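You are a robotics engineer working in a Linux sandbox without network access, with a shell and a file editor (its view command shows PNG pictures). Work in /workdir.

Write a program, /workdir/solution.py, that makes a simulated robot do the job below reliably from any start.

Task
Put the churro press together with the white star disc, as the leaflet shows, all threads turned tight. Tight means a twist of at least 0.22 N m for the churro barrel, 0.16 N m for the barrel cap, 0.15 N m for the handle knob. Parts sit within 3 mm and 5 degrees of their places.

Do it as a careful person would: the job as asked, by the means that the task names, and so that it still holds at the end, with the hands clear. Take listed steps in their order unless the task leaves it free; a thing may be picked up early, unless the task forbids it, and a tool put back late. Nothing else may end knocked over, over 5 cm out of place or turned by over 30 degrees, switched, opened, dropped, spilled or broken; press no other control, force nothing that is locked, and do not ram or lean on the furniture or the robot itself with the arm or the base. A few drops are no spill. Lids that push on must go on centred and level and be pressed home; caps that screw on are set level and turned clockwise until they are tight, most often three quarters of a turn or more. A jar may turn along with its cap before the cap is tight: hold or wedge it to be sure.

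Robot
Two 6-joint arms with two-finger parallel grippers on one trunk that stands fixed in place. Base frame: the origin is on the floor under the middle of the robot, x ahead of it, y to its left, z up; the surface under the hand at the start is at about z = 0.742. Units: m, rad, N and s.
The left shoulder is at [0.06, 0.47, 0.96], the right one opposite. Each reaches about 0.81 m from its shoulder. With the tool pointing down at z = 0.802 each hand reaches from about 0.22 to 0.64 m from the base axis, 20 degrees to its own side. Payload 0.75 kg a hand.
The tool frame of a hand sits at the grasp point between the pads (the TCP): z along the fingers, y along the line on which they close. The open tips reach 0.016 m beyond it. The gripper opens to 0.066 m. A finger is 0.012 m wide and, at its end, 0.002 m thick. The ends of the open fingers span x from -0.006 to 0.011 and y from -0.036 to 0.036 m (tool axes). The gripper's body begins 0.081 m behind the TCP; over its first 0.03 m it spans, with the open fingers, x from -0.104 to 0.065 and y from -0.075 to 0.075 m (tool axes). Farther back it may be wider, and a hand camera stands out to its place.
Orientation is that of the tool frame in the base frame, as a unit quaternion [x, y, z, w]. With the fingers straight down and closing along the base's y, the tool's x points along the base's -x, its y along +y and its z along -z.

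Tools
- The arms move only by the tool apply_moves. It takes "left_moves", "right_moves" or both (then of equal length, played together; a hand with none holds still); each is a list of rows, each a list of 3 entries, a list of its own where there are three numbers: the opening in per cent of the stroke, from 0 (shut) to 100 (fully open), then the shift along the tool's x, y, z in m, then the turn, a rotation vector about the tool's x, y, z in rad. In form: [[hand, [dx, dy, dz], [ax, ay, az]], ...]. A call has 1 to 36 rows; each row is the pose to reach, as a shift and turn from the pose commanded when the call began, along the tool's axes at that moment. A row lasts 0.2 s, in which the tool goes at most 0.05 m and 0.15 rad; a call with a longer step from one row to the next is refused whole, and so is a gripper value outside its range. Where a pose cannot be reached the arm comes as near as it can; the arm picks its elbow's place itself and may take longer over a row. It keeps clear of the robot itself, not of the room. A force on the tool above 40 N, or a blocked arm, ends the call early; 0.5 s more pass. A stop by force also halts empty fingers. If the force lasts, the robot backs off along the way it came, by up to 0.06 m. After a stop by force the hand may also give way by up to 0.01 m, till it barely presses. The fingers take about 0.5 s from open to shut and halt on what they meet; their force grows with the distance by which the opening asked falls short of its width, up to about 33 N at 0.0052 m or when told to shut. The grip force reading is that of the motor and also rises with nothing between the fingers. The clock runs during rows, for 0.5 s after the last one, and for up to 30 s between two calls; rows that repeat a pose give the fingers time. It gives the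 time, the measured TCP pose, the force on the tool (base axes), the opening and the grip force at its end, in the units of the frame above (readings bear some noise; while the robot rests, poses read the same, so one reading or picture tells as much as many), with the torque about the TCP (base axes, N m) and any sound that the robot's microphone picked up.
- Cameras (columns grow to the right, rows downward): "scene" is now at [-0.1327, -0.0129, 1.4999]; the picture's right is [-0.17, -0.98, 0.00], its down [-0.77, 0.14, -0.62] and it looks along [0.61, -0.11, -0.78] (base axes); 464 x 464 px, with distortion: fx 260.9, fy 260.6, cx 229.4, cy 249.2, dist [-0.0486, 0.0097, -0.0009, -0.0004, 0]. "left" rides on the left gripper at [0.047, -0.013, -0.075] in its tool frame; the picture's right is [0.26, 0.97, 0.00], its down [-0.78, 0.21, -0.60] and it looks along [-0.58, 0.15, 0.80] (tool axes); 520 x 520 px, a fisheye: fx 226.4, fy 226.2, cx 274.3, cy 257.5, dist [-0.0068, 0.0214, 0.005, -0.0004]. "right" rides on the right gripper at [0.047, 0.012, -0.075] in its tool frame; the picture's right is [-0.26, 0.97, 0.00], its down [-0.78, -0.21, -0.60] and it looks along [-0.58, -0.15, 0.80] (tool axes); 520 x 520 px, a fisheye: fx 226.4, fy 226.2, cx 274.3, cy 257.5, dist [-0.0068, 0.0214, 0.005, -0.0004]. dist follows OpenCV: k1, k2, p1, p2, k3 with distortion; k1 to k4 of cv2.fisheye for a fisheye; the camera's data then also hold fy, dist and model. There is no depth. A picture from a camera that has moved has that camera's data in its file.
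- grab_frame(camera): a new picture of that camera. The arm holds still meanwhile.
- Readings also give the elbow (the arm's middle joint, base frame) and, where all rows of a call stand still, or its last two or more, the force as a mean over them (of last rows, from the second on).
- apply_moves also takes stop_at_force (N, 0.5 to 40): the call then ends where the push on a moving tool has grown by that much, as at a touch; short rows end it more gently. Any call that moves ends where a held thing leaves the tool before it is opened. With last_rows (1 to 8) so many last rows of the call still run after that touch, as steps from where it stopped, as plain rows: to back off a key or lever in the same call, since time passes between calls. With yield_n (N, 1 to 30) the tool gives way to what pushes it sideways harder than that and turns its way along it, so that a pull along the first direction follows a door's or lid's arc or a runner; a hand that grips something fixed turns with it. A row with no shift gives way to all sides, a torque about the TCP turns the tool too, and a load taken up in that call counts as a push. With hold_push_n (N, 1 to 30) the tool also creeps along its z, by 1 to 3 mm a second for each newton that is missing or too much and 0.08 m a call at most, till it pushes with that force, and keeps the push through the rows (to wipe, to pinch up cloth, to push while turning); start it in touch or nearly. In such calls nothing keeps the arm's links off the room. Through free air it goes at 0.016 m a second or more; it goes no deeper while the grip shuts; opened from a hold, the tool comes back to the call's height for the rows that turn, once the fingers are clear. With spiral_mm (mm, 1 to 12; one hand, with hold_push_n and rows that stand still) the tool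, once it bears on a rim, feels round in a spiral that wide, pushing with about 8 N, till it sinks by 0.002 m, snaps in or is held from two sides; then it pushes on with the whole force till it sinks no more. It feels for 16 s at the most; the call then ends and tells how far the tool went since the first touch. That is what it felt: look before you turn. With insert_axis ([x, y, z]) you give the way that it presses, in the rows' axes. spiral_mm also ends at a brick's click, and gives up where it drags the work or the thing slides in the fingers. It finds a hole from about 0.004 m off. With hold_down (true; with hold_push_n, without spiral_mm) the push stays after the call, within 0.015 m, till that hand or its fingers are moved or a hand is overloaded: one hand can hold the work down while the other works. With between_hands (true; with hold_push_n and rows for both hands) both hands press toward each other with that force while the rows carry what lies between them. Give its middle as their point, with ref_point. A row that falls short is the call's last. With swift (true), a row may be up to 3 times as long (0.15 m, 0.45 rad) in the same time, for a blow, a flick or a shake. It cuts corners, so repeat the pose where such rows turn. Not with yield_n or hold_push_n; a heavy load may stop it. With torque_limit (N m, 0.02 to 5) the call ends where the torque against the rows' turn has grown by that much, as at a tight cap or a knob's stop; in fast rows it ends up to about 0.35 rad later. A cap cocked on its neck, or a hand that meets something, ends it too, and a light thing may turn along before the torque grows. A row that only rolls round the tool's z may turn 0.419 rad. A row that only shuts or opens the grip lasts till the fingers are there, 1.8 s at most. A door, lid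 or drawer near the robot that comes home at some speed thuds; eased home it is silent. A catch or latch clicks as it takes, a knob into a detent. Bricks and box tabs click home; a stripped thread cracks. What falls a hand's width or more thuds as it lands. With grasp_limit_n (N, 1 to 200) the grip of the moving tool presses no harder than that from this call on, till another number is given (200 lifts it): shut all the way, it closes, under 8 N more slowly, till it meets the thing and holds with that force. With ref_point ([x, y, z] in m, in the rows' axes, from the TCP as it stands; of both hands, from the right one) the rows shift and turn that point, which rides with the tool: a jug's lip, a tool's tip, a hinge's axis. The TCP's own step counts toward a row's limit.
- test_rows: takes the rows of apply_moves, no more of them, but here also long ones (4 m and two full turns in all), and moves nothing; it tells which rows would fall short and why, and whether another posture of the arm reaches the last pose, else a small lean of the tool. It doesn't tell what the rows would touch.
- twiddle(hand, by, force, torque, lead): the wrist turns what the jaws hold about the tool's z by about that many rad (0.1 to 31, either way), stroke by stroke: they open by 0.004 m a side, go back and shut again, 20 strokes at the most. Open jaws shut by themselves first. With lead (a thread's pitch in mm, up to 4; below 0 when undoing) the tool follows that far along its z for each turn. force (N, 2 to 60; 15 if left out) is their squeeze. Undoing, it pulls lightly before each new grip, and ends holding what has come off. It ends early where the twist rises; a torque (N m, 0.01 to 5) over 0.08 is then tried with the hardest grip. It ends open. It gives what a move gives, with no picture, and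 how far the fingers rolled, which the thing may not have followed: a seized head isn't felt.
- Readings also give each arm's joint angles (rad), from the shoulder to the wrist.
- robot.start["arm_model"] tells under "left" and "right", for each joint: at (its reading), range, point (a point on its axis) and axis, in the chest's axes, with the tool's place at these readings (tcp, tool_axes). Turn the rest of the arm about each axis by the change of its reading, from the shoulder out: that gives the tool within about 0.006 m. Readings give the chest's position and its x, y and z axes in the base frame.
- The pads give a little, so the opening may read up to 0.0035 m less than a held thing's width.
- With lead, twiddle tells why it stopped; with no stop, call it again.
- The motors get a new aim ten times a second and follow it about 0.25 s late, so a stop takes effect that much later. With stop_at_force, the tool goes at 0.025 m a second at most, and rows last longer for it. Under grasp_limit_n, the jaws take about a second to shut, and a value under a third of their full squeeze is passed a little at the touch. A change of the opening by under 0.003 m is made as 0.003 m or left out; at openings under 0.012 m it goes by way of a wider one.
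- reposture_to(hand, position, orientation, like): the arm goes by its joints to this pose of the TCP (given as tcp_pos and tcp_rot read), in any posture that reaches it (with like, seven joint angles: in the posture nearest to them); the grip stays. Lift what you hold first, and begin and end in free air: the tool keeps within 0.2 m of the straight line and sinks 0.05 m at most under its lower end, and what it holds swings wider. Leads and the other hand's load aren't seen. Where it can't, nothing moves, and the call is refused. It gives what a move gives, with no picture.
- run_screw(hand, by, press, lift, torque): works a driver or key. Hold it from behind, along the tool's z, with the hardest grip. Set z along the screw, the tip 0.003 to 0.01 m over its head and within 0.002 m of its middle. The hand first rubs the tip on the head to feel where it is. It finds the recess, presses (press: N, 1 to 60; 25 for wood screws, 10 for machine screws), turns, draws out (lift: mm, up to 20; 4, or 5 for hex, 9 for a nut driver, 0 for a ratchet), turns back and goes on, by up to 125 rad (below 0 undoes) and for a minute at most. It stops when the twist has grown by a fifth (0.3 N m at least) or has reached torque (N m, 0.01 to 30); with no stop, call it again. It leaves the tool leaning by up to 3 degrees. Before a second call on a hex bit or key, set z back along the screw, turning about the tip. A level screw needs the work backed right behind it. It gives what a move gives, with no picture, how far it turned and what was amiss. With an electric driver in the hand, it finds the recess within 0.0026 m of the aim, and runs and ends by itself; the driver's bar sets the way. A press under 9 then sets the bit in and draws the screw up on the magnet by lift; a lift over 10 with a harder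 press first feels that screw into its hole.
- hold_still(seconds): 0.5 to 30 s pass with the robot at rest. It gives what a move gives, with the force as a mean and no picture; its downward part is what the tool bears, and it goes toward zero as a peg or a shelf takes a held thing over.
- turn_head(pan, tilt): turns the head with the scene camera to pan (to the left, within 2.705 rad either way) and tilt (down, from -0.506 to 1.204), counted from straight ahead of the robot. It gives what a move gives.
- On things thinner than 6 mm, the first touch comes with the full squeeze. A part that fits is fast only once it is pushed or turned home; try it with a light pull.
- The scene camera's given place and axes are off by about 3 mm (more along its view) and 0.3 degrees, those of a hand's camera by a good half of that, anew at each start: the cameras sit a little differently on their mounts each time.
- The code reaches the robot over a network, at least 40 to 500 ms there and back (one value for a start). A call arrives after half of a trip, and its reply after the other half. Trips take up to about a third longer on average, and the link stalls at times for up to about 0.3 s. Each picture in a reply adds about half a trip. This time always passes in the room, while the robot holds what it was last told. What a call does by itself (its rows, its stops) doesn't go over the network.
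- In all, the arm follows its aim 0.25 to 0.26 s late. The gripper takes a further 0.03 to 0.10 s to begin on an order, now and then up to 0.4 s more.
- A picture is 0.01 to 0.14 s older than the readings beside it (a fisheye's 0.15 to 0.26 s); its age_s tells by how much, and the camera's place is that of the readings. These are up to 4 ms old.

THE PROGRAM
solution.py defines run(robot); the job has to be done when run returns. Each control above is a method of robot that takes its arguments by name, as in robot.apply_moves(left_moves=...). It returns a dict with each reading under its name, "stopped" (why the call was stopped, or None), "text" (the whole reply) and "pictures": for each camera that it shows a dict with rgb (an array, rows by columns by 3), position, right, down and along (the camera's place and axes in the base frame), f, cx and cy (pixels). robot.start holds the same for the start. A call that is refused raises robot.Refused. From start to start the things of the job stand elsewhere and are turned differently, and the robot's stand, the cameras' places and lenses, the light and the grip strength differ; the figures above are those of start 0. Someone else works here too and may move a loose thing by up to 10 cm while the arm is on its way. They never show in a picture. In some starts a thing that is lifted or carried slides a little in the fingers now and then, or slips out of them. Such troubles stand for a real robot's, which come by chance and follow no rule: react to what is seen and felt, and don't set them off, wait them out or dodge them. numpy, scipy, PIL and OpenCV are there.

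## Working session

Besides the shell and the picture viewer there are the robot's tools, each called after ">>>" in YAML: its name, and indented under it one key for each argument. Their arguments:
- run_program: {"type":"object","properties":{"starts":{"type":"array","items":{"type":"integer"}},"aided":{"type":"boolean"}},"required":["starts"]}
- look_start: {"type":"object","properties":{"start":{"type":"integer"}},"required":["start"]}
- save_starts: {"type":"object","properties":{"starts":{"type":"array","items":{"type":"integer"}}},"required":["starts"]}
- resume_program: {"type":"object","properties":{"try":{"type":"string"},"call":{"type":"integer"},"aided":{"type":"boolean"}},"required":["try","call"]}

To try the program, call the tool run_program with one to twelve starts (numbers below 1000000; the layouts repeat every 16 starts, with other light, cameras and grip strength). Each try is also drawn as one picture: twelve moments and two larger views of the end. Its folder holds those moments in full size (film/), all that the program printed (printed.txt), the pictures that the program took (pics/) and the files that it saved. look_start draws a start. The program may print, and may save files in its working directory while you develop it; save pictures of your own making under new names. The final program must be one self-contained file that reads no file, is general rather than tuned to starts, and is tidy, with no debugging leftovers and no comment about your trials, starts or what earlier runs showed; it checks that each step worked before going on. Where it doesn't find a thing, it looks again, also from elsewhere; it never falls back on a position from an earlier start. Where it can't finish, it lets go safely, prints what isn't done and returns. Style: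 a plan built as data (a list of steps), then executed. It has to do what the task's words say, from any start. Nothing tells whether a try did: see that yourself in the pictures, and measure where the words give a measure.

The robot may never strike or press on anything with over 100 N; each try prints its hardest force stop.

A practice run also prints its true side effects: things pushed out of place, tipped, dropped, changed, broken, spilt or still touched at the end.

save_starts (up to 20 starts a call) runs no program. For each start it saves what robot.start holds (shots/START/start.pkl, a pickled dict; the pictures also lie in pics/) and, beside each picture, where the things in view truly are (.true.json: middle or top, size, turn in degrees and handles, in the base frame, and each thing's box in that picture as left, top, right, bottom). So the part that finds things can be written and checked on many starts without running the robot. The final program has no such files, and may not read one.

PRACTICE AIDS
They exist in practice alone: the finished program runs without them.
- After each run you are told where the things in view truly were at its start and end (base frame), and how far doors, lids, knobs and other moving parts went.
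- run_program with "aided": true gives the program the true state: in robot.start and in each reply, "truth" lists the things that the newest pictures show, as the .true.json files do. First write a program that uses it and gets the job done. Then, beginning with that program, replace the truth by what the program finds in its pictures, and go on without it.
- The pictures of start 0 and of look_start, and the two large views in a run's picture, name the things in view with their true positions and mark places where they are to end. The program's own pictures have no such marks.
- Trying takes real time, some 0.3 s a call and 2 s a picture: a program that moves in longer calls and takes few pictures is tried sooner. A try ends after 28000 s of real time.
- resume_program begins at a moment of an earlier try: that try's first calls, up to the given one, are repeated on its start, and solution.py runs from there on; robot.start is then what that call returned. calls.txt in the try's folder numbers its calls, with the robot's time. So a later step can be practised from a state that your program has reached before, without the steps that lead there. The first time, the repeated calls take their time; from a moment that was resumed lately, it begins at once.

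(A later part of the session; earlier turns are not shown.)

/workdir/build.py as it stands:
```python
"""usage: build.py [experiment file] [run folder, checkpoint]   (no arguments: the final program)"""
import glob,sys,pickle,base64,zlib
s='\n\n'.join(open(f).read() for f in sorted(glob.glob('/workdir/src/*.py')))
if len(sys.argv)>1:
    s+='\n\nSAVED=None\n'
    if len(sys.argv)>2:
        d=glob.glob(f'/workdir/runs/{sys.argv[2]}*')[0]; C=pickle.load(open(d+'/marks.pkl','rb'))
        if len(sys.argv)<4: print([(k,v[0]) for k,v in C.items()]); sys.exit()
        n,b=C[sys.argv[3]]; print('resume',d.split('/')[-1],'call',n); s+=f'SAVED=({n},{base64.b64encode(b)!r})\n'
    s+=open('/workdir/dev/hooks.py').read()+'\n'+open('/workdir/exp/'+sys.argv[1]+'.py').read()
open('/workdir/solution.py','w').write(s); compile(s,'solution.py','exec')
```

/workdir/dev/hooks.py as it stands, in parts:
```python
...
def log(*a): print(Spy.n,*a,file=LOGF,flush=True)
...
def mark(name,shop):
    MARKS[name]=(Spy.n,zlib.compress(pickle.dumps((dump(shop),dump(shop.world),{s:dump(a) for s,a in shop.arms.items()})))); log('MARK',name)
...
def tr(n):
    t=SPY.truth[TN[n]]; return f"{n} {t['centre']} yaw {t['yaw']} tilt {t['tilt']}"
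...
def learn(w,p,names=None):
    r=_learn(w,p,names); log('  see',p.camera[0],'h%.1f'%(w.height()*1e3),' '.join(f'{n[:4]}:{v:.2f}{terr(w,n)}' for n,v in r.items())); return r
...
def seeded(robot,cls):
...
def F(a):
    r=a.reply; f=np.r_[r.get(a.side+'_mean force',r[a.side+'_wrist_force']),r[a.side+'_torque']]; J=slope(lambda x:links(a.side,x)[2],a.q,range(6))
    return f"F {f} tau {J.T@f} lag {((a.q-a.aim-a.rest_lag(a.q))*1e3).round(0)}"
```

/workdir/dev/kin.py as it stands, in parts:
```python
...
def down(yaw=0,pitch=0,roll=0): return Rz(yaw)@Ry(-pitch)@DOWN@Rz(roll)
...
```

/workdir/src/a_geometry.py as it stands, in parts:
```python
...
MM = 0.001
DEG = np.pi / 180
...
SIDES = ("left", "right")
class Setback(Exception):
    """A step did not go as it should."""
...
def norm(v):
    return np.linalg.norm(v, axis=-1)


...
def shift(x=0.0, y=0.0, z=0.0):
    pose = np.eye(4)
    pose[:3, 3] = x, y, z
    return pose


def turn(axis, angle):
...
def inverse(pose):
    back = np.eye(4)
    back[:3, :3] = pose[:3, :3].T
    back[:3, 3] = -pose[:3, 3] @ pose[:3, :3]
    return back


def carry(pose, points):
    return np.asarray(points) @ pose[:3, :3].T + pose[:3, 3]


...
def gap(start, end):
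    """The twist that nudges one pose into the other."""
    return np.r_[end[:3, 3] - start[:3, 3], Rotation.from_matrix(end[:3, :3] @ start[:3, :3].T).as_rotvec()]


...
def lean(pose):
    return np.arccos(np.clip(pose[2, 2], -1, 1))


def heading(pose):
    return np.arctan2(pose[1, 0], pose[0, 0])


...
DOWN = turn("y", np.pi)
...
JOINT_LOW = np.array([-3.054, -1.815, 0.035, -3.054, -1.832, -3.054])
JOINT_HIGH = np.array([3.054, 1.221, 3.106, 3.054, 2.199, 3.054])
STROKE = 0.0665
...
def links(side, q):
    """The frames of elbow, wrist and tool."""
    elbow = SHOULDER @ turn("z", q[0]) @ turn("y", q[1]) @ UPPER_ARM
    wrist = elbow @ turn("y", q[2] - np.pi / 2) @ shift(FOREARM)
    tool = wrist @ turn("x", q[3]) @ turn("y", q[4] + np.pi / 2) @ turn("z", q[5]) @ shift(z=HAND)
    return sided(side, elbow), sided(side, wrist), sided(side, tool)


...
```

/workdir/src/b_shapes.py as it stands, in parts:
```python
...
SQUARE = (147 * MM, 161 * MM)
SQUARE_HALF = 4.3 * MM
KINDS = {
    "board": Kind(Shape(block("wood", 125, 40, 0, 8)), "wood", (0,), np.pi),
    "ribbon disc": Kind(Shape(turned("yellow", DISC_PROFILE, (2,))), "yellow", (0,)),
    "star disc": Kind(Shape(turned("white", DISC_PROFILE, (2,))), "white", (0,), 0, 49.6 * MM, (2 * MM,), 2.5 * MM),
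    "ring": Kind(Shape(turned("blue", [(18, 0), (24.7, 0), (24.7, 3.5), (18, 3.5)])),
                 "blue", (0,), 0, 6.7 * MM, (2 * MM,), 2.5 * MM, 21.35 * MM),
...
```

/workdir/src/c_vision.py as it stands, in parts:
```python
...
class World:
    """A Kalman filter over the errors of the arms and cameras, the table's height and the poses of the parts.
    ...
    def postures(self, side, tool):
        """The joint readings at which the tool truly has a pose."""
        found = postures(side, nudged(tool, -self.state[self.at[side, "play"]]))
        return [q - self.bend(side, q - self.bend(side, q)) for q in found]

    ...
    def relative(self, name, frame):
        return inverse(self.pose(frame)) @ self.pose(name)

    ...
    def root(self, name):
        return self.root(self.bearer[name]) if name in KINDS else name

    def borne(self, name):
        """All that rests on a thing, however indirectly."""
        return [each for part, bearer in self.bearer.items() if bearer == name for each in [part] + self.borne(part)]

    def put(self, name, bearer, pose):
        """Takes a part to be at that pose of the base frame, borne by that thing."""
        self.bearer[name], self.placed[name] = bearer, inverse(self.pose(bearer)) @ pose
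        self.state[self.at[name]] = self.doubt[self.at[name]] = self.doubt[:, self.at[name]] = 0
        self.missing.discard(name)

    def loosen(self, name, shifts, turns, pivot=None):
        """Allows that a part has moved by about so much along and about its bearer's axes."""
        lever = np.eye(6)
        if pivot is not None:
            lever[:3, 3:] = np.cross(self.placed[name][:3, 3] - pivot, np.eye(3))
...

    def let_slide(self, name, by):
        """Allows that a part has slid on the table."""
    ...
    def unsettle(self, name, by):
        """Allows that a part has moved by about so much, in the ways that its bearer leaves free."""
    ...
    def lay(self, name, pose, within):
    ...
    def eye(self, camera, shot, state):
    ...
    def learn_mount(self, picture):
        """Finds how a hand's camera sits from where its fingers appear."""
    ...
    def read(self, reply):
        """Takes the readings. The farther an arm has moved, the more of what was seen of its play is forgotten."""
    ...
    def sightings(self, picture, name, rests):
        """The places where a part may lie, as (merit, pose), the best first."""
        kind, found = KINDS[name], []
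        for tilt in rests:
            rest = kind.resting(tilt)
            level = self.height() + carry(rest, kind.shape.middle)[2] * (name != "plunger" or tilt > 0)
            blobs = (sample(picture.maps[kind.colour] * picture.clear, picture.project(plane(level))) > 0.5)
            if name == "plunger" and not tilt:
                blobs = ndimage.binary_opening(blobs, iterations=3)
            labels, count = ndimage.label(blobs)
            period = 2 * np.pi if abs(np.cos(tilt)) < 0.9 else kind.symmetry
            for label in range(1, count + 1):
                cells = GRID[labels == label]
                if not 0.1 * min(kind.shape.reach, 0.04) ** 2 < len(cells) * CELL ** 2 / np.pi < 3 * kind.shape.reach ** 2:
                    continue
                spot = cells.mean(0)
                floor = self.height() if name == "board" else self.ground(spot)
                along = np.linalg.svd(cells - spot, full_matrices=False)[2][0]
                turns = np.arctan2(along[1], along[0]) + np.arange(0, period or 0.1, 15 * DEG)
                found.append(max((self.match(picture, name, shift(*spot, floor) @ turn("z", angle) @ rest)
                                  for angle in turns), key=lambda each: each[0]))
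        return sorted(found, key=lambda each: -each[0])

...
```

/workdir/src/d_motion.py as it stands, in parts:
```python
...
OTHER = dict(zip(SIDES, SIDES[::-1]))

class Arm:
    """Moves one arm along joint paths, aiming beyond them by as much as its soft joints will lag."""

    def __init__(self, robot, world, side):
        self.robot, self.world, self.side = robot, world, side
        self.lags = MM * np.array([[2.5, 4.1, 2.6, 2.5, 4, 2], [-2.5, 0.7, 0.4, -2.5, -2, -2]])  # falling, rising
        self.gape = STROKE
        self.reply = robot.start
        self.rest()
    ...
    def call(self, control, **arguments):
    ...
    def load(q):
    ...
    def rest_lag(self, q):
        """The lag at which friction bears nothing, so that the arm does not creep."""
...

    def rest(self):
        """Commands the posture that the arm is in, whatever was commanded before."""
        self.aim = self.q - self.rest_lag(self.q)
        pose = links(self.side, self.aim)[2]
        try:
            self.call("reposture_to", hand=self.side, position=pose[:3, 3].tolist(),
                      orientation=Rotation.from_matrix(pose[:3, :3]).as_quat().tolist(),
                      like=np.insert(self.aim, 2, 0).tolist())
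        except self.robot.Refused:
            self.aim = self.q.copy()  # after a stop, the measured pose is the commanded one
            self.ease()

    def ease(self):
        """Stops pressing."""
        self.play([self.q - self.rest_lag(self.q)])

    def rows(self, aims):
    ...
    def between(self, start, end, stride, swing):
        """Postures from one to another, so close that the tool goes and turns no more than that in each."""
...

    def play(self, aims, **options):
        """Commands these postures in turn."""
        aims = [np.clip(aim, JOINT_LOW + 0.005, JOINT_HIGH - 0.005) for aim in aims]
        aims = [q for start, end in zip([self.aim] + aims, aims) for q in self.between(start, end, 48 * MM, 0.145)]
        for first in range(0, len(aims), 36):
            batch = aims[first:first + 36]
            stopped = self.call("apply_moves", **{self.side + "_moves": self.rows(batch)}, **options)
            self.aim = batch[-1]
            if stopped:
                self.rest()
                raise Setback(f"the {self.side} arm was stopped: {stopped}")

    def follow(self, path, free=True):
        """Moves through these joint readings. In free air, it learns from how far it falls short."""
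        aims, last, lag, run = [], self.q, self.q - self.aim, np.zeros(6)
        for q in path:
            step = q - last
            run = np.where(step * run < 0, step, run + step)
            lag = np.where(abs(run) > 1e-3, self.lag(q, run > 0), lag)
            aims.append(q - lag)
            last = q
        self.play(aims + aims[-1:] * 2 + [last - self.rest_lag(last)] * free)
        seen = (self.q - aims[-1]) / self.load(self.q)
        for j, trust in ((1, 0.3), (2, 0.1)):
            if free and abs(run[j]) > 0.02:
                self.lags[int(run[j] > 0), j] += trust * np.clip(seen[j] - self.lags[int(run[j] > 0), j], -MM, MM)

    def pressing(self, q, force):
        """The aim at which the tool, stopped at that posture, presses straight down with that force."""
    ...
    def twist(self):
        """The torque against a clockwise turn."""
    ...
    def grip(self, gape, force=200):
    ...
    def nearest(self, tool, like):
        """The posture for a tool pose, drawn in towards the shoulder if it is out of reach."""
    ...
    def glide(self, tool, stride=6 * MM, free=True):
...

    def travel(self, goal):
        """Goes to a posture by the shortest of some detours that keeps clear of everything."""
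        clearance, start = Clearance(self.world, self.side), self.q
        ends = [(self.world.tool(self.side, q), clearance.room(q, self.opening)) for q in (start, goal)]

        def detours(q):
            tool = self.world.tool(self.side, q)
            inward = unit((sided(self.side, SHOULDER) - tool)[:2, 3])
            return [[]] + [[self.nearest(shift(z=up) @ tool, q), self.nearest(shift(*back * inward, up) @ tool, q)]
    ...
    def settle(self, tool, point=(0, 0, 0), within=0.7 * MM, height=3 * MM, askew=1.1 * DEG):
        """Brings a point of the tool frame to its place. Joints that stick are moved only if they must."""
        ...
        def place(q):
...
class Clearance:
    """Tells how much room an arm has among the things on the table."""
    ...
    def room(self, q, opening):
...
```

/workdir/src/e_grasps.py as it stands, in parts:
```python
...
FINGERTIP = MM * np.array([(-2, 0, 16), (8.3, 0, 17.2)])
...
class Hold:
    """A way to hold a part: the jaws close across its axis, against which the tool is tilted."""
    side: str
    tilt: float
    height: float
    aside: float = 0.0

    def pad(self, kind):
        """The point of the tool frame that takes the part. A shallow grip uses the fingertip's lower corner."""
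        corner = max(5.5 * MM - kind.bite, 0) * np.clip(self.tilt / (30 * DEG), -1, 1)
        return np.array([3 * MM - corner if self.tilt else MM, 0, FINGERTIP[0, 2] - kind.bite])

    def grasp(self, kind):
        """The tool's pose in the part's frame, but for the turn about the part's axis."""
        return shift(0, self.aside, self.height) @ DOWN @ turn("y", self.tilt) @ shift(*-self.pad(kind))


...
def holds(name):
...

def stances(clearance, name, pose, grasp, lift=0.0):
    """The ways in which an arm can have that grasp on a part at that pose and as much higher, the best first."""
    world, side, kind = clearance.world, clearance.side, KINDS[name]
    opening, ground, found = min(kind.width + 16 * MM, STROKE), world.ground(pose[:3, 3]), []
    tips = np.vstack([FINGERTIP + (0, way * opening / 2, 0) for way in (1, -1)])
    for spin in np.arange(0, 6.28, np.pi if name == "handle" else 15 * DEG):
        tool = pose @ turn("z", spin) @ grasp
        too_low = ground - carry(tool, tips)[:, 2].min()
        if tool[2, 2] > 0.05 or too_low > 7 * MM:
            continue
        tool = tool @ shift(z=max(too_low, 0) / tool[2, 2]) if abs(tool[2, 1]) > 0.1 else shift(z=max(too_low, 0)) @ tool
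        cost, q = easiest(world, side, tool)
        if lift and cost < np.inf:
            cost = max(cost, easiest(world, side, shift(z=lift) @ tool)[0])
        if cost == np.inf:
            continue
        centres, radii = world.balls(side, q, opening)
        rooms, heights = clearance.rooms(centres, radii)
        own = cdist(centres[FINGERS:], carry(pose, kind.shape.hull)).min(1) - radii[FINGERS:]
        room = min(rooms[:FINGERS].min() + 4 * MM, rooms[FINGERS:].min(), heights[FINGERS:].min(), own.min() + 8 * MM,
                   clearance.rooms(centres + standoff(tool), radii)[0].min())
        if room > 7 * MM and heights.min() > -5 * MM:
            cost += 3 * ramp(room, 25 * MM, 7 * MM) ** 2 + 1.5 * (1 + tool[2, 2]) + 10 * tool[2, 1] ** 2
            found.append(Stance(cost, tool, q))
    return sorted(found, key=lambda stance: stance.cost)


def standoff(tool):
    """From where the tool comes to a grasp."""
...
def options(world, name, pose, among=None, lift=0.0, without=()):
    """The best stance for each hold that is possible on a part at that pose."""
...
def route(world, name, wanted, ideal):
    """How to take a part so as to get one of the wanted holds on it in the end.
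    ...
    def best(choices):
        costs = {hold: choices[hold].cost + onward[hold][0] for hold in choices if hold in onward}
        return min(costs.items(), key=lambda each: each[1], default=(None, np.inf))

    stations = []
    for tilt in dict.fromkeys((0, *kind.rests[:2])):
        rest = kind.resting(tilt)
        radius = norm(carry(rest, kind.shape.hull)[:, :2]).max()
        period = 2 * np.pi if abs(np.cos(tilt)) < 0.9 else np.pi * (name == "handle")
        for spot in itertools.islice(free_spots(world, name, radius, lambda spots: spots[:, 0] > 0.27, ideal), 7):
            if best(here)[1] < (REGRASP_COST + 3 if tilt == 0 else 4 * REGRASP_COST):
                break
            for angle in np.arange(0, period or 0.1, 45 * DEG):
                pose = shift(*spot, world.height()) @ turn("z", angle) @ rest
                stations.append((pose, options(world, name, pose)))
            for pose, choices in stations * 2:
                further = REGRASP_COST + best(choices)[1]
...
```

```bash
cd /workdir && python - <<'E'
s=open('src/e_grasps.py').read()
s=s.replace("    aside: float = 0.0\n","    aside: float = 0.0\n    along: float = 0.0\n")
s=s.replace("return shift(0, self.aside, self.height)","return shift(self.along, self.aside, self.height)")
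s=s.replace("def stances(clearance, name, pose, grasp, lift=0.0):","def stances(clearance, name, pose, grasp, lift=0.0, every=None):")
s=s.replace('np.arange(0, 6.28, np.pi if name == "handle" else 15 * DEG)','np.arange(0, 6.28, every or kind.symmetry or 15 * DEG)')
s=s.replace('np.pi * (name == "handle")','kind.symmetry')
open('src/e_grasps.py','w').write(s)

s=open('src/d_motion.py').read()
a=s.index('    def rest(self'); b=s.index('    def ease(self')
s=s[:a]+'''    def swing_to(self, aim):
        """Commands a posture joint by joint. Tells whether the robot agreed."""
        pose = links(self.side, aim)[2]
        try:
            self.call("reposture_to", hand=self.side, position=pose[:3, 3].tolist(), like=np.insert(aim, 2, 0).tolist(),
                      orientation=Rotation.from_matrix(pose[:3, :3]).as_quat().tolist())
        except self.robot.Refused:
            return False
        self.aim = aim.copy()
        return True

    def rest(self):
        """Commands the posture that the arm is in, whatever was commanded before."""
        if not self.swing_to(self.q - self.rest_lag(self.q)):
            self.aim = self.q.copy()  # after a stop, the measured pose is the commanded one
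            self.ease()

'''+s[b:]
a=s.index('    def play(self'); b=s.index('    def follow(self')
s=s[:a]+'''    def play(self, aims, **options):
        """Commands these postures in turn. Rows cannot steer a wrist that is straight, so that is done by joints."""
        aims = [np.clip(aim, JOINT_LOW + 0.005, JOINT_HIGH - 0.005) for aim in aims]
        aims = [q for start, end in zip([self.aim] + aims, aims) for q in self.between(start, end, 48 * MM, 0.145)]
        for straight, run in itertools.groupby(aims, lambda aim: abs(aim[4]) < 0.12):
            run = list(run)
            if straight and not options and self.swing_to(run[-1]):
                continue
            for batch in (run[first:first + 36] for first in range(0, len(run), 36)):
                stopped = self.call("apply_moves", **{self.side + "_moves": self.rows(batch)}, **options)
                self.aim = batch[-1]
                if stopped or abs(self.q - self.aim).max() > 0.3:
                    self.rest()
                    raise Halt(f"the {self.side} arm fell short: {stopped or 'it took another posture'}")

'''+s[b:]
s=s.replace('''class Arm:''','''class Halt(Setback):
    """A move ended early."""


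class Arm:''')
s=s.replace('''    def travel(self''','''    def roll_to(self, angle):
        self.play([np.r_[self.aim[:5], angle]] * 2)

    def travel(self''')
s=s.replace('''            self.aim = self.q.copy()  # after a stop, the measured pose is the commanded one
            self.ease()
''','''            self.aim = self.q.copy()  # after a stop, the measured pose is the commanded one
''')
open('src/d_motion.py','w').write(s)
E
cat > src/f_handling.py <<'E'
# ---------------------------------------------------------------- handling

PARKED = postures("right", shift(0.25, -0.52, 1.08) @ DOWN)[0]
WORKPLACE = np.array([0.34, -0.08])
SEEN = 0.45  # the share of an outline that has to show


class Workshop:
    """The robot at its table: looks, takes parts and sets them down."""

    def __init__(self, robot):
        self.robot, self.world = robot, World()
        self.world.read(robot.start)
        self.arms = {side: Arm(robot, self.world, side) for side in SIDES}

    def snap(self, camera):
        picture = self.world.picture(camera, self.robot.grab_frame(camera=camera)["pictures"][camera])
        if camera in SIDES and self.arms[camera].gape and self.world.pose(camera)[2, 2] < -0.8:
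            self.world.learn_mount(picture)
        return picture

    def look(self, camera, names=None):
        return self.world.learn(self.snap(camera), names)

    def park(self, side):
        if abs(self.arms[side].q - PARKED)[:3].max() > 0.1:
            self.arms[side].travel(PARKED)

    def holder(self, name):
        return self.arms[self.world.root(name)]

    def clasps(self, arm, name):
        """Whether the fingers are as far apart as that part is wide."""
        return -4.5 * MM < arm.opening - KINDS[name].width < 3 * MM

    def confirm(self, side, name):
        if self.look(side).get(name, 0) < SEEN:
            raise Setback(f"the {name} is not where it should be")

    def pick(self, name, hold, lift=35 * MM):
        world, arm, kind = self.world, self.arms[hold.side], KINDS[name]
        self.park(OTHER[hold.side])
        ways = stances(Clearance(world, hold.side, (name,)), name, world.pose(name), hold.grasp(kind))
        if not ways:
            raise Setback(f"there is no room to take the {name}")
        arm.gape = min(kind.width + (12 if kind.wall else 22) * MM, STROKE)
        away, grasp = standoff(ways[0].tool), inverse(world.pose(name)) @ ways[0].tool
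        arm.travel(arm.nearest(shift(*away) @ ways[0].tool, ways[0].q))
        for share in (0.45, 0):
            world.unsettle(name, 2 * MM)
            self.confirm(hold.side, name)
            tool = shift(*share * away) @ world.pose(name) @ grasp
            arm.glide(tool)
        arm.settle(tool, within=1.2 * MM, height=max(MM, kind.bite / 3))
        arm.grip(0, 10 if kind.wall else 200)
        if not self.clasps(arm, name):
            raise Setback(f"the fingers missed the {name}")
        pose = world.relative(name, hold.side)
        world.put(name, hold.side, arm.tool @ shift(y=-carry(pose, (0, 0, hold.height))[1] - hold.aside) @ pose)
        world.loosen(name, (MM, 0.4 * MM, MM), np.array([1.5, 3, 1.5]) * (3 if kind.wall else 1) * DEG, hold.pad(kind))
        arm.glide(shift(z=lift) @ arm.tool)
        self.confirm(hold.side, name)

    def let_go(self, name, by=8 * MM):
        self.holder(name).grip(KINDS[name].width + 2 * by)

    def hover(self, name, pose, lift, without=(), every=15 * DEG):
        """Brings a held part to that height above a pose. Gives the pose, turned about its axis as suits the arm."""
        arm = self.holder(name)
        grasp = inverse(self.world.relative(name, arm.side))
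        ways = stances(Clearance(self.world, arm.side, without, alone=True), name, pose, grasp, lift, every)
        if not ways:
            raise Setback(f"the {name} cannot be brought to its place as it is held")
        arm.travel(arm.nearest(shift(z=lift) @ ways[0].tool, ways[0].q))
        return ways[0].tool @ inverse(grasp)

    def tool_for(self, name, pose):
        return pose @ inverse(self.world.relative(name, self.world.root(name)))

    def set_down(self, name, pose):
        world, arm = self.world, self.holder(name)
        level = pose[2, 3] - world.height()
        pose = self.hover(name, pose, 25 * MM)
        self.confirm(arm.side, name)
        pose[2, 3] = world.height() + level
        arm.glide(shift(z=-3 * MM) @ self.tool_for(name, pose), 3 * MM, free=False)
        pose[:2, 3] = world.pose(name)[:2, 3]
        arm.ease()
        self.let_go(name)
        world.lay(name, pose, 2 * MM)
        arm.glide(shift(*standoff(arm.tool)) @ arm.tool)
        self.confirm(arm.side, name)

    def fetch(self, name, wanted):
        """Gets a part into one of the wanted holds, setting it down on the way if need be."""
        for _ in range(5):
            hold, _, station = route(self.world, name, wanted, WORKPLACE)
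            self.pick(name, hold)
            if station is None:
                return
            self.set_down(name, station)
E
cat > src/g_assembly.py <<'E'
# ---------------------------------------------------------------- assembling

@dataclass(frozen=True)
class Seat:
    """Where a part goes. Heights are those of its underside, on the axis of the part named."""
    base: str
    gates: tuple            # (part, height) of each opening that it has to meet, from the top down
    rest: float             # where it stops when it is only pushed
    tilts: tuple = None     # the range of holds in which either hand may bring it; None for the right, from above


@dataclass(frozen=True)
class Thread:
    home: float
    pitch: float
    tight: float
    counter: str            # the part that the left hand holds against the turn
    grip: float             # how high on the part the right fingertips come


SEATS = {
    "star disc": Seat("foot", (("foot", 35.7 * MM),), 18 * MM, (-46 * DEG, 46 * DEG)),
    "ring": Seat("foot", (("foot", 35.7 * MM),), 23.6 * MM, (-46 * DEG, 46 * DEG)),
    "barrel": Seat("foot", (("foot", 35.7 * MM),), 33.8 * MM),
    "plunger": Seat("barrel", (("barrel", 120 * MM),), 0.5 * MM, (-46 * DEG, 91 * DEG)),
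    "cap": Seat("barrel", (("plunger", 172.7 * MM), ("barrel", 120 * MM)), 118.8 * MM),
    "handle": Seat("plunger", (("plunger", 172.7 * MM),), 147 * MM),
    "knob": Seat("plunger", (("plunger", 172.7 * MM),), 171 * MM),
}
THREADS = {
    "barrel": Thread(26.7 * MM, 3 * MM, 0.22, "foot", 104 * MM),
    "cap": Thread(112.8 * MM, 3 * MM, 0.16, "barrel", 1 * MM),
    "knob": Thread(161.3 * MM, 2 * MM, 0.15, "handle", 5 * MM),
}
COUNTER_HOLDS = {
    "foot": [Hold("left", tilt * DEG, 28 * MM) for tilt in (-60, -63)],
    "barrel": [Hold("left", -90 * DEG, height * MM) for height in (55, 70)],
    "handle": [Hold("left", tilt * DEG, 6 * MM, along=36 * MM) for tilt in (80, 90)],
}
SPARE_TORQUE = 0.16  # what the friction of wrist and thread may take from the twist that is read
GAP = 5 * MM         # how far above an opening a part is lined up


class Job(Workshop):
    """The steps of the leaflet. The right hand turns; the left hand holds against it."""

    def __init__(self, robot):
        super().__init__(robot)
        self.fitted, self.steadied = set(), None

    def press(self):
        return ["foot"] + self.world.borne("foot")

    def above(self, base, height, like=np.eye(4)):
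        """The level pose at some height on a part's axis."""
        return shift(*carry(self.world.pose(base), (0, 0, height))) @ turn("z", heading(like))

    def watch(self, side, name):
        """Looks at a part and the press with a hand's camera, and with that of the hand that holds the press."""
        self.world.let_slide("foot", MM)
        names = list({name, *self.press()})
        if self.steadied == "handle":
            self.look("left", names)
        support = self.look(side, names)
        if support.get(name, 0) < SEEN:
            raise Setback(f"the {name} is not where it should be")

    # ---- putting parts on

    def bring(self, name):
        """Fetches a part and holds it over its place."""
        world, seat = self.world, SEATS[name]
        top = self.above(*seat.gates[0], world.pose(seat.base))
        low = top if seat.base == "foot" else self.above(seat.base, seat.rest, top)
        lift = (top - low)[2, 3] + 22 * MM
        among = ([hold for hold in holds(name) if seat.tilts[0] < hold.tilt < seat.tilts[1]] if seat.tilts
                 else [Hold("right", 0, KINDS[name].grips[0])])
        if world.root(name) not in SIDES:
            self.release()
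            self.fetch(name, options(world, name, low, among, lift, self.press()))
        return self.hover(name, low, lift, self.press(), 90 * DEG if KINDS[name].symmetry else 15 * DEG)

    def line_up(self, name, like, base, height):
        """Centres a held part at some height on the axis of another."""
        world, arm = self.world, self.holder(name)
        arm.glide(self.tool_for(name, self.above(base, height + 2 * MM, like)), 3 * MM)
        for _ in range(6):
            self.watch(arm.side, name)
            goal = self.above(base, height, like)
            off = gap(goal, world.pose(name))
            if norm(off[:2]) < 0.7 * MM and abs(off[2]) < 2 * MM and norm(off[3:5]) < 2 * DEG:
                return
            arm.settle(self.tool_for(name, goal), world.relative(name, arm.side)[:3, 3], 0.5 * MM, 1.5 * MM)

    def sink(self, name, pose):
        """Lowers a held part towards a pose until it is stopped. Gives how far above the pose it then is."""
        arm = self.holder(name)

        def left():
            return (self.world.pose(name) - pose)[2, 3]

        start = left()
        while left() > -8 * MM:
            before = left()
            step = 15 * MM if 18 * MM < before < start - 40 * MM else 6 * MM
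            arm.glide(self.tool_for(name, shift(z=before - step) @ pose), step / 3, free=False)
            if left() > before - step / 3:
                arm.play([arm.pressing(arm.q, 8)] * 3)
                if left() > before - step / 2:
                    break
        return left()

    def drop_in(self, name):
        """Lays a flat part into the foot."""
        world, seat = self.world, SEATS[name]
        like, arm = self.bring(name), self.holder(name)
        world.let_slide("foot", 2 * MM)
        self.watch(arm.side, name)
        self.line_up(name, like, "foot", seat.gates[0][1] + 4 * MM)
        self.let_go(name, 3 * MM)
        self.leave(name, seat.rest)
        arm.glide(shift(z=25 * MM) @ arm.tool)
        self.check_seated(arm.side, name, seat.rest)

    def leave(self, name, height):
        base = SEATS[name].base
        self.world.put(name, base, self.above(base, height, self.world.pose(name)))
        self.world.loosen(name, (MM, MM, 1.5 * MM), np.array([1.5, 1.5, 3 * bool(KINDS[name].symmetry)]) * DEG)

    def check_seated(self, side, name, height):
        self.watch(side, name)
        pose = self.world.relative(name, SEATS[name].base)
        if norm(pose[:2, 3]) > 2.5 * MM or pose[2, 3] > height + 3 * MM or lean(pose) > 5 * DEG:
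            self.fitted.discard(name)
            raise Setback(f"the {name} does not sit in its place")
        self.fitted.add(name)

    def put_on(self, name):
        """Pushes a part onto its seat, and gives it a first turn if it has a thread."""
        world, seat, thread = self.world, SEATS[name], THREADS.get(name)
        like, arm = self.bring(name), self.holder(name)
        if thread:
            if thread.counter != "foot":
                self.steady(thread.counter)
            first, last = self.free_roll(arm.q, arm.nearest(self.tool_for(name, self.above(seat.base, seat.rest, like)), arm.q))
            like = turn("z", arm.q[5] - first) @ like
            arm.roll_to(first)
        world.let_slide("foot", 2 * MM)
        self.watch(arm.side, name)
        for gate, following in zip(seat.gates, seat.gates[1:] + (None,)):
            self.line_up(name, like, gate[0], gate[1] + GAP)
            if following:
                arm.glide(shift(z=-40 * MM) @ arm.tool, 2 * MM, free=False)
                world.unsettle(gate[0], 3 * MM)
        short = self.sink(name, self.above(seat.base, seat.rest, like))
        log("short", short * 1e3, F(arm), tr(name))
        if short > 7 * MM:
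            raise Setback(f"the {name} stopped {short / MM:.0f} mm short of its place")
        height = seat.rest
        if thread:
            self.stroke(name, last)
            height = max(thread.home, height - thread.pitch * (arm.q[5] - first) / (2 * np.pi))
        arm.ease()
        self.let_go(name)
        self.leave(name, height)
        self.check_seated(arm.side, name, height)
        if not thread:
            self.withdraw(arm)

    def withdraw(self, arm):
        arm.glide(arm.tool @ shift(z=-75 * MM), 12 * MM)

    # ---- holding against the turn

    def steady(self, name):
        """Takes a part of the press with the left hand."""
        world, arm = self.world, self.arms["left"]
        if self.steadied == name:
            return
        ways = options(world, name, world.pose(name), COUNTER_HOLDS[name], without=self.press())
        if not ways:
            raise Setback(f"there is no room to hold the {name}")
        way = min(ways.values(), key=lambda stance: stance.cost)
        offset = shift(*-world.pose(name)[:3, 3]) @ way.tool
        arm.gape = min(KINDS[name].width + 22 * MM, STROKE)
        arm.travel(arm.nearest(way.tool @ shift(z=-60 * MM), way.q))
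        for back in (30 * MM, 0):
            self.look("left", self.press())
            arm.glide(shift(*world.pose(name)[:3, 3]) @ offset @ shift(z=-back))
        arm.settle(shift(*world.pose(name)[:3, 3]) @ offset, within=1.2 * MM)
        arm.grip(0)
        self.steadied = name
        if not self.clasps(arm, name):
            raise Setback(f"the left fingers missed the {name}")

    def release(self):
        if self.steadied:
            arm = self.arms["left"]
            arm.ease()
            arm.grip(KINDS[self.steadied].width + 22 * MM)
            self.steadied = None
            self.withdraw(arm)
            self.world.let_slide("foot", 2 * MM)

    # ---- turning

    def free_roll(self, *postures):
        """The widest range in which the right wrist can roll at these postures."""
        arm, clearance = self.arms["right"], Clearance(self.world, "right", self.press())
        clearance.load = clearance.load[:0]
        angles = np.arange(-2.8, 2.81, 0.05)
        rooms = np.array([min(clearance.room(np.r_[q[:5], angle], min(arm.opening + 8 * MM, STROKE)) for q in postures) for angle in angles])
        runs, _ = ndimage.label(rooms > min(12 * MM, rooms.max() - 11 * MM))
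        free = angles[runs == 1 + np.bincount(runs)[1:].argmax()]
        log("roll", free[0], free[-1], rooms.min(), rooms.max())
        return free[0], free[-1]

    def astride(self, name, height, roll):
        """The right arm's posture with its fingertips around a part of the press."""
        q = self.arms["right"].nearest(self.above(name, height + FINGERTIP[0, 2]) @ DOWN, PARKED)
        return np.r_[q[:5], roll]

    def stroke(self, name, last):
        """Turns the part in the right hand until the wrist is at that angle. Tells whether it has become tight."""
        arm, thread = self.arms["right"], THREADS[name]
        start, axis, force = arm.tool, self.above(name, 0), 4 if self.steadied else 14
        first = arm.q[5]

        def aim(angle):
            screwed = turn("z", first - angle) @ shift(z=thread.pitch * (first - angle) / (2 * np.pi))
            return arm.pressing(arm.nearest(axis @ screwed @ inverse(axis) @ start, np.r_[arm.q[:5], angle]), force)

        while arm.q[5] < last - 0.1:
            if last - first > 0.8:
                try:
                    arm.play([aim(arm.q[5])] * 2 + [aim(angle) for angle in np.arange(last, arm.q[5], -0.08)[::-1]],
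                             torque_limit=0.15)
                    log("run", F(arm), tr(name), tr("foot"))
                    return False
                except Halt:
                    if not self.steadied:
                        return True
            twists = [0.0]
            while len(twists) < 6 or max(twists[-3:]) > 0.15:
                if arm.aim[5] > last:
                    return False
                arm.roll_to(arm.aim[5] + (0.05 if twists[-1] < thread.tight else 0.025))
                twists.append(arm.twist())
                log("twist", F(arm), tr(name), tr(thread.counter))
                if min(twists[-2:]) > thread.tight + SPARE_TORQUE:
                    return True
        return False

    def screw(self, name, until):
        """Turns a part of the press, stroke by stroke, until it is tight or has come down to that height."""
        world, arm, seat, thread = self.world, self.arms["right"], SEATS[name], THREADS[name]
        gape = KINDS[name].width + 10 * MM
        arm.grip(gape)
        first, last = self.free_roll(self.astride(name, thread.grip, 0))
        if norm((arm.tool - world.tool("right", self.astride(name, thread.grip, 0)))[:3, 3]) > 30 * MM:
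            arm.travel(self.astride(name, thread.grip + 75 * MM, (first + last) / 2))
            self.watch("right", name)
            arm.glide(world.tool("right", self.astride(name, thread.grip, arm.q[5])))
        turns = (seat.rest - thread.home) / thread.pitch + 1.5
        for _ in range(int(2 * np.pi * turns / (last - first)) + 1):
            arm.glide(world.tool("right", self.astride(name, thread.grip, arm.q[5])))
            arm.roll_to(first)
            arm.settle(world.tool("right", self.astride(name, thread.grip, first)), within=MM, height=2 * MM)
            arm.grip(0)
            if not self.clasps(arm, name):
                raise Setback(f"the fingers missed the {name}")
            tight = self.stroke(name, last)
            arm.ease()
            arm.grip(gape)
            world.placed[name][2, 3] -= thread.pitch * (arm.q[5] - first) / (2 * np.pi) / 2
            world.loosen(name, (0, 0, 2 * MM), (0, 0, 0))
            world.let_slide("foot", 2 * MM)
            self.watch("right", name)
            log("depth", world.relative(name, seat.base)[:3, 3] * 1e3, tr(name), tr(seat.base))
            if tight or world.relative(name, seat.base)[2, 3] < until:
                return self.withdraw(arm)
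        self.fitted.discard(name)
        raise Setback(f"the {name} does not draw tight")

    def run_down(self, name):
        self.screw(name, THREADS[name].home + 0.3 * MM)

    def tighten(self, name):
        self.steady(THREADS[name].counter)
        self.screw(name, -np.inf)
        self.release()
        self.check_seated("right", name, THREADS[name].home)

    def square_up(self, name):
        """Turns the plunger's square so that the handle will point at the left hand."""
        world, arm = self.world, self.arms["right"]
        arm.travel(self.astride(name, SQUARE[0] + 45 * MM, 0))
        arm.grip(24 * MM)
        world.unsettle(name, 2 * MM)
        self.watch("right", "cap")
        arm.glide(world.tool("right", self.astride(name, SQUARE[0] + 4 * MM, 0)) @ shift(-2 * MM))
        for _ in range(4):
            arm.grip(0)
            flat = arm.opening < 2 * SQUARE_HALF
            log("square", arm.opening, heading(arm.tool) / DEG, tr(name))
            arm.grip(22 * MM)
            if flat:
                world.placed[name] = world.placed[name] @ turn("z", heading(arm.tool) - heading(world.pose(name)))
                return self.withdraw(arm)
            arm.roll_to(arm.q[5] + 0.7)
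        raise Setback("the fingers do not find the flats of the plunger's square")
E
cat > exp/c.py <<'E'
def main(robot):
    s=seeded(robot,Job); w=s.world; a=s.arms['right']; b=s.arms['left']; s.fitted=set(); s.steadied=None
    s.put_on('handle'); log(tr('handle'),tr('plunger')); mark('handle',s)
    s.bring('knob'); mark('over knob',s)
    s.put_on('knob'); mark('knob on',s)
E
cat >> dev/hooks.py <<'E'
def traced(cls,f,after=None):
    g=getattr(cls,f)
    def h(s,*a,**k):
        log(f.upper(),*[x for x in a if isinstance(x,(str,Hold))],*[x[:3,3] for x in a if f=='set_down' and isinstance(x,np.ndarray)]); r=g(s,*a,**k)
        if after: log('  =',*after(s,*a))
        return r
    setattr(cls,f,h)
traced(Workshop,'pick',lambda s,n,h,*a:(s.arms[h.side].opening,tr(n))); traced(Workshop,'set_down')
traced(Job,'line_up',lambda s,n,like,base,h:(gap(s.above(base,h,like),s.world.pose(n))*U,tr(n),tr(base)))
traced(Job,'check_seated',lambda s,side,n,h:(gap(shift(z=h),s.world.relative(n,SEATS[n].base))[:3]*1e3,tr(n),tr(SEATS[n].base)))
traced(Job,'steady')
E
python build.py c 026_start8 "square"
```

```text
resume 026_start8 call 428
```

>>> resume_program:
  try: "026_start8"
  call: 428
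  aided: true

```text
start 8: the program ran to its end; ended at 921 s after 50 calls; force stops 0; side effects: none; picture: runs/027_start8/film.png
truly, at the start (base frame, m): churro press foot middle [0.35, -0.151, 0.751], turned 35.0 degrees; star disc middle [0.409, 0.214, 0.754], turned 100.0 degrees; sealing ring middle [0.325, 0.199, 0.753], turned 100.0 degrees; plunger middle [0.412, 0.092, 0.82], turned 81.0 degrees; cross handle middle [0.517, -0.086, 0.741], turned 161.0 degrees; churro barrel middle [0.504, 0.07, 0.76], turned -19.0 degrees; barrel cap middle [0.299, 0.08, 0.743], turned 175.0 degrees; handle knob middle [0.245, -0.155, 0.743], turned 70.0 degrees; disc board middle [0.409, 0.214, 0.742], turned -80.0 degrees; ribbon disc middle [0.492, 0.23, 0.754], turned 100.0 degrees; clamp bar middle [0.483, 0.329, 0.74], turned -90.0 degrees; leaflet middle [0.731, 0.068, 0.866], turned -75.0 degrees; hoof yoke middle [0.493, 0.404, 0.769], turned -90.0 degrees
truly, at the end (base frame, m): churro press foot middle [0.339, -0.147, 0.751], turned 139.0 degrees; plunger middle [0.339, -0.147, 0.848], turned 85.0 degrees; cross handle middle [0.339, -0.147, 0.919], turned -96.0 degrees; churro barrel middle [0.339, -0.147, 0.821], turned -120.0 degrees; barrel cap middle [0.339, -0.147, 0.883], turned 149.0 degrees; handle knob middle [0.245, -0.155, 0.743], turned 70.0 degrees; wooden post middle [0.328, 0.511, 0.747], turned -90.0 degrees; wooden brace middle [0.323, 0.711, 0.742], turned -90.0 degrees; hoof yoke middle [0.493, 0.404, 0.769], turned -90.0 degrees; ham stand board middle [0.493, 0.654, 0.758], turned -90.0 degrees
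lution.py", line 1133, in route
    raise Setback(f"no hand can take the {name} as it lies")
<run_path>.Setback: no hand can take the knob as it lies
```

```bash
cd /workdir && W=240 ./lg
```

```text
428 restored 0.000758732253453992
428 PICK handle Hold(side='right', tilt=-0.2617993877991494, height=0.007, aside=0.0, along=0.0)
433 see r h735.6 hand:0.88[2 -9 2]
435 see r h735.6 hand:0.97[2 -9 2]
439 see r h735.6 hand:0.95[2 -9 1]
439 = 0.0215 handle [0.517, -0.086, 0.773] yaw 161.0 tilt 0
439 SET_DOWN handle [0.35 0.02 0.74]
441 see r h735.6 hand:0.91[2 -3 -1]
446 see r h735.5 hand:0.79[3 -4 2]
446 PICK handle Hold(side='right', tilt=0.0, height=0.007, aside=0.0, along=0.0)
448 see r h735.5 hand:0.85[2 -5 2]
450 see r h735.5 hand:0.71[2 -5 1]
455 see r h735.5 hand:0.84[2 -5 1]
455 = 0.0211 handle [0.346, 0.025, 0.777] yaw -119.0 tilt 0
457 see r h735.5 cap:0.90[-3 -5 3] foot:0.83[-2 -5 2] hand:0.62[-2 -3 2] barr:1.00[-2 -5 1]
457 LINE_UP handle plunger
459 see r h735.5 cap:0.88[-3 -5 3] foot:0.84[-2 -5 2] hand:0.52[-3 -3 2]
467 see r h735.5 cap:0.85[-3 -5 3] foot:0.86[-2 -5 2] hand:0.54[-2 -4 2] barr:1.00[-2 -5 1]
467 = [-0.08 0.23 -0.68 -0.11 -0.2 -0.03] handle [0.338, -0.148, 0.946] yaw -96.0 tilt 3 plunger [0.339, -0.147, 0.848] yaw 85.0 tilt 0
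474 short 2.8682993997618533 F [ 0.22 1.16 13.28 -0.04 0.03 -0.01]  lag [ -0. -25. -14. 1. -1. 0.] handle [0.34, -0.146, 0.919] yaw -96.0 tilt 3
476 CHECK_SEATED right handle
477 see r h735.5 cap:0.87[-3 -5 2] plun:0.67[-2 -4 2] foot:0.77[-2 -5 2] hand:0.63[-2 -3 -1] barr:1.00[-2 -5 1]
477 = [-0.16 -0.84 0.8 ] handle [0.339, -0.147, 0.919] yaw -96.0 tilt 0 plunger [0.339, -0.147, 0.848] yaw 85.0 tilt 0
478 handle [0.339, -0.147, 0.919] yaw -96.0 tilt 0 plunger [0.339, -0.147, 0.848] yaw 85.0 tilt 0
478 MARK handle
478 Traceback (most recent call last):
 File "solution.py", line 1598, in run
 try: main(SPY)
 ~~~~^^^^^
 File "solution.py", line 1648, in main
 s.bring('knob'); mark('over knob',s)
 ~~~~~~~^^^^^^^^
 File "solution.py", line 1319, in bring
 self.fetch(name, options(world, name, low, among, lift, self.press()))
 ~~~~~~~~~~^^^^^^^^^^^^^^^^^^^^^^^^^^^^^^^^^^^^^^^^^^^^^^^^^^^^^^^^^^^^
 File "solution.py", line 1233, in fetch
 hold, _, station = route(self.world, name, wanted, WORKPLACE)
 ~~~~~^^^^^^^^^^^^^^^^^^^^^^^^^^^^^^^^^^^^^
 File "solution.py", line 1133, in route
 raise Setback(f"no hand can take the {name} as it lies")
<run_path>.Setback: no hand can take the knob as it lies

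478 cpu 9.717644325
```

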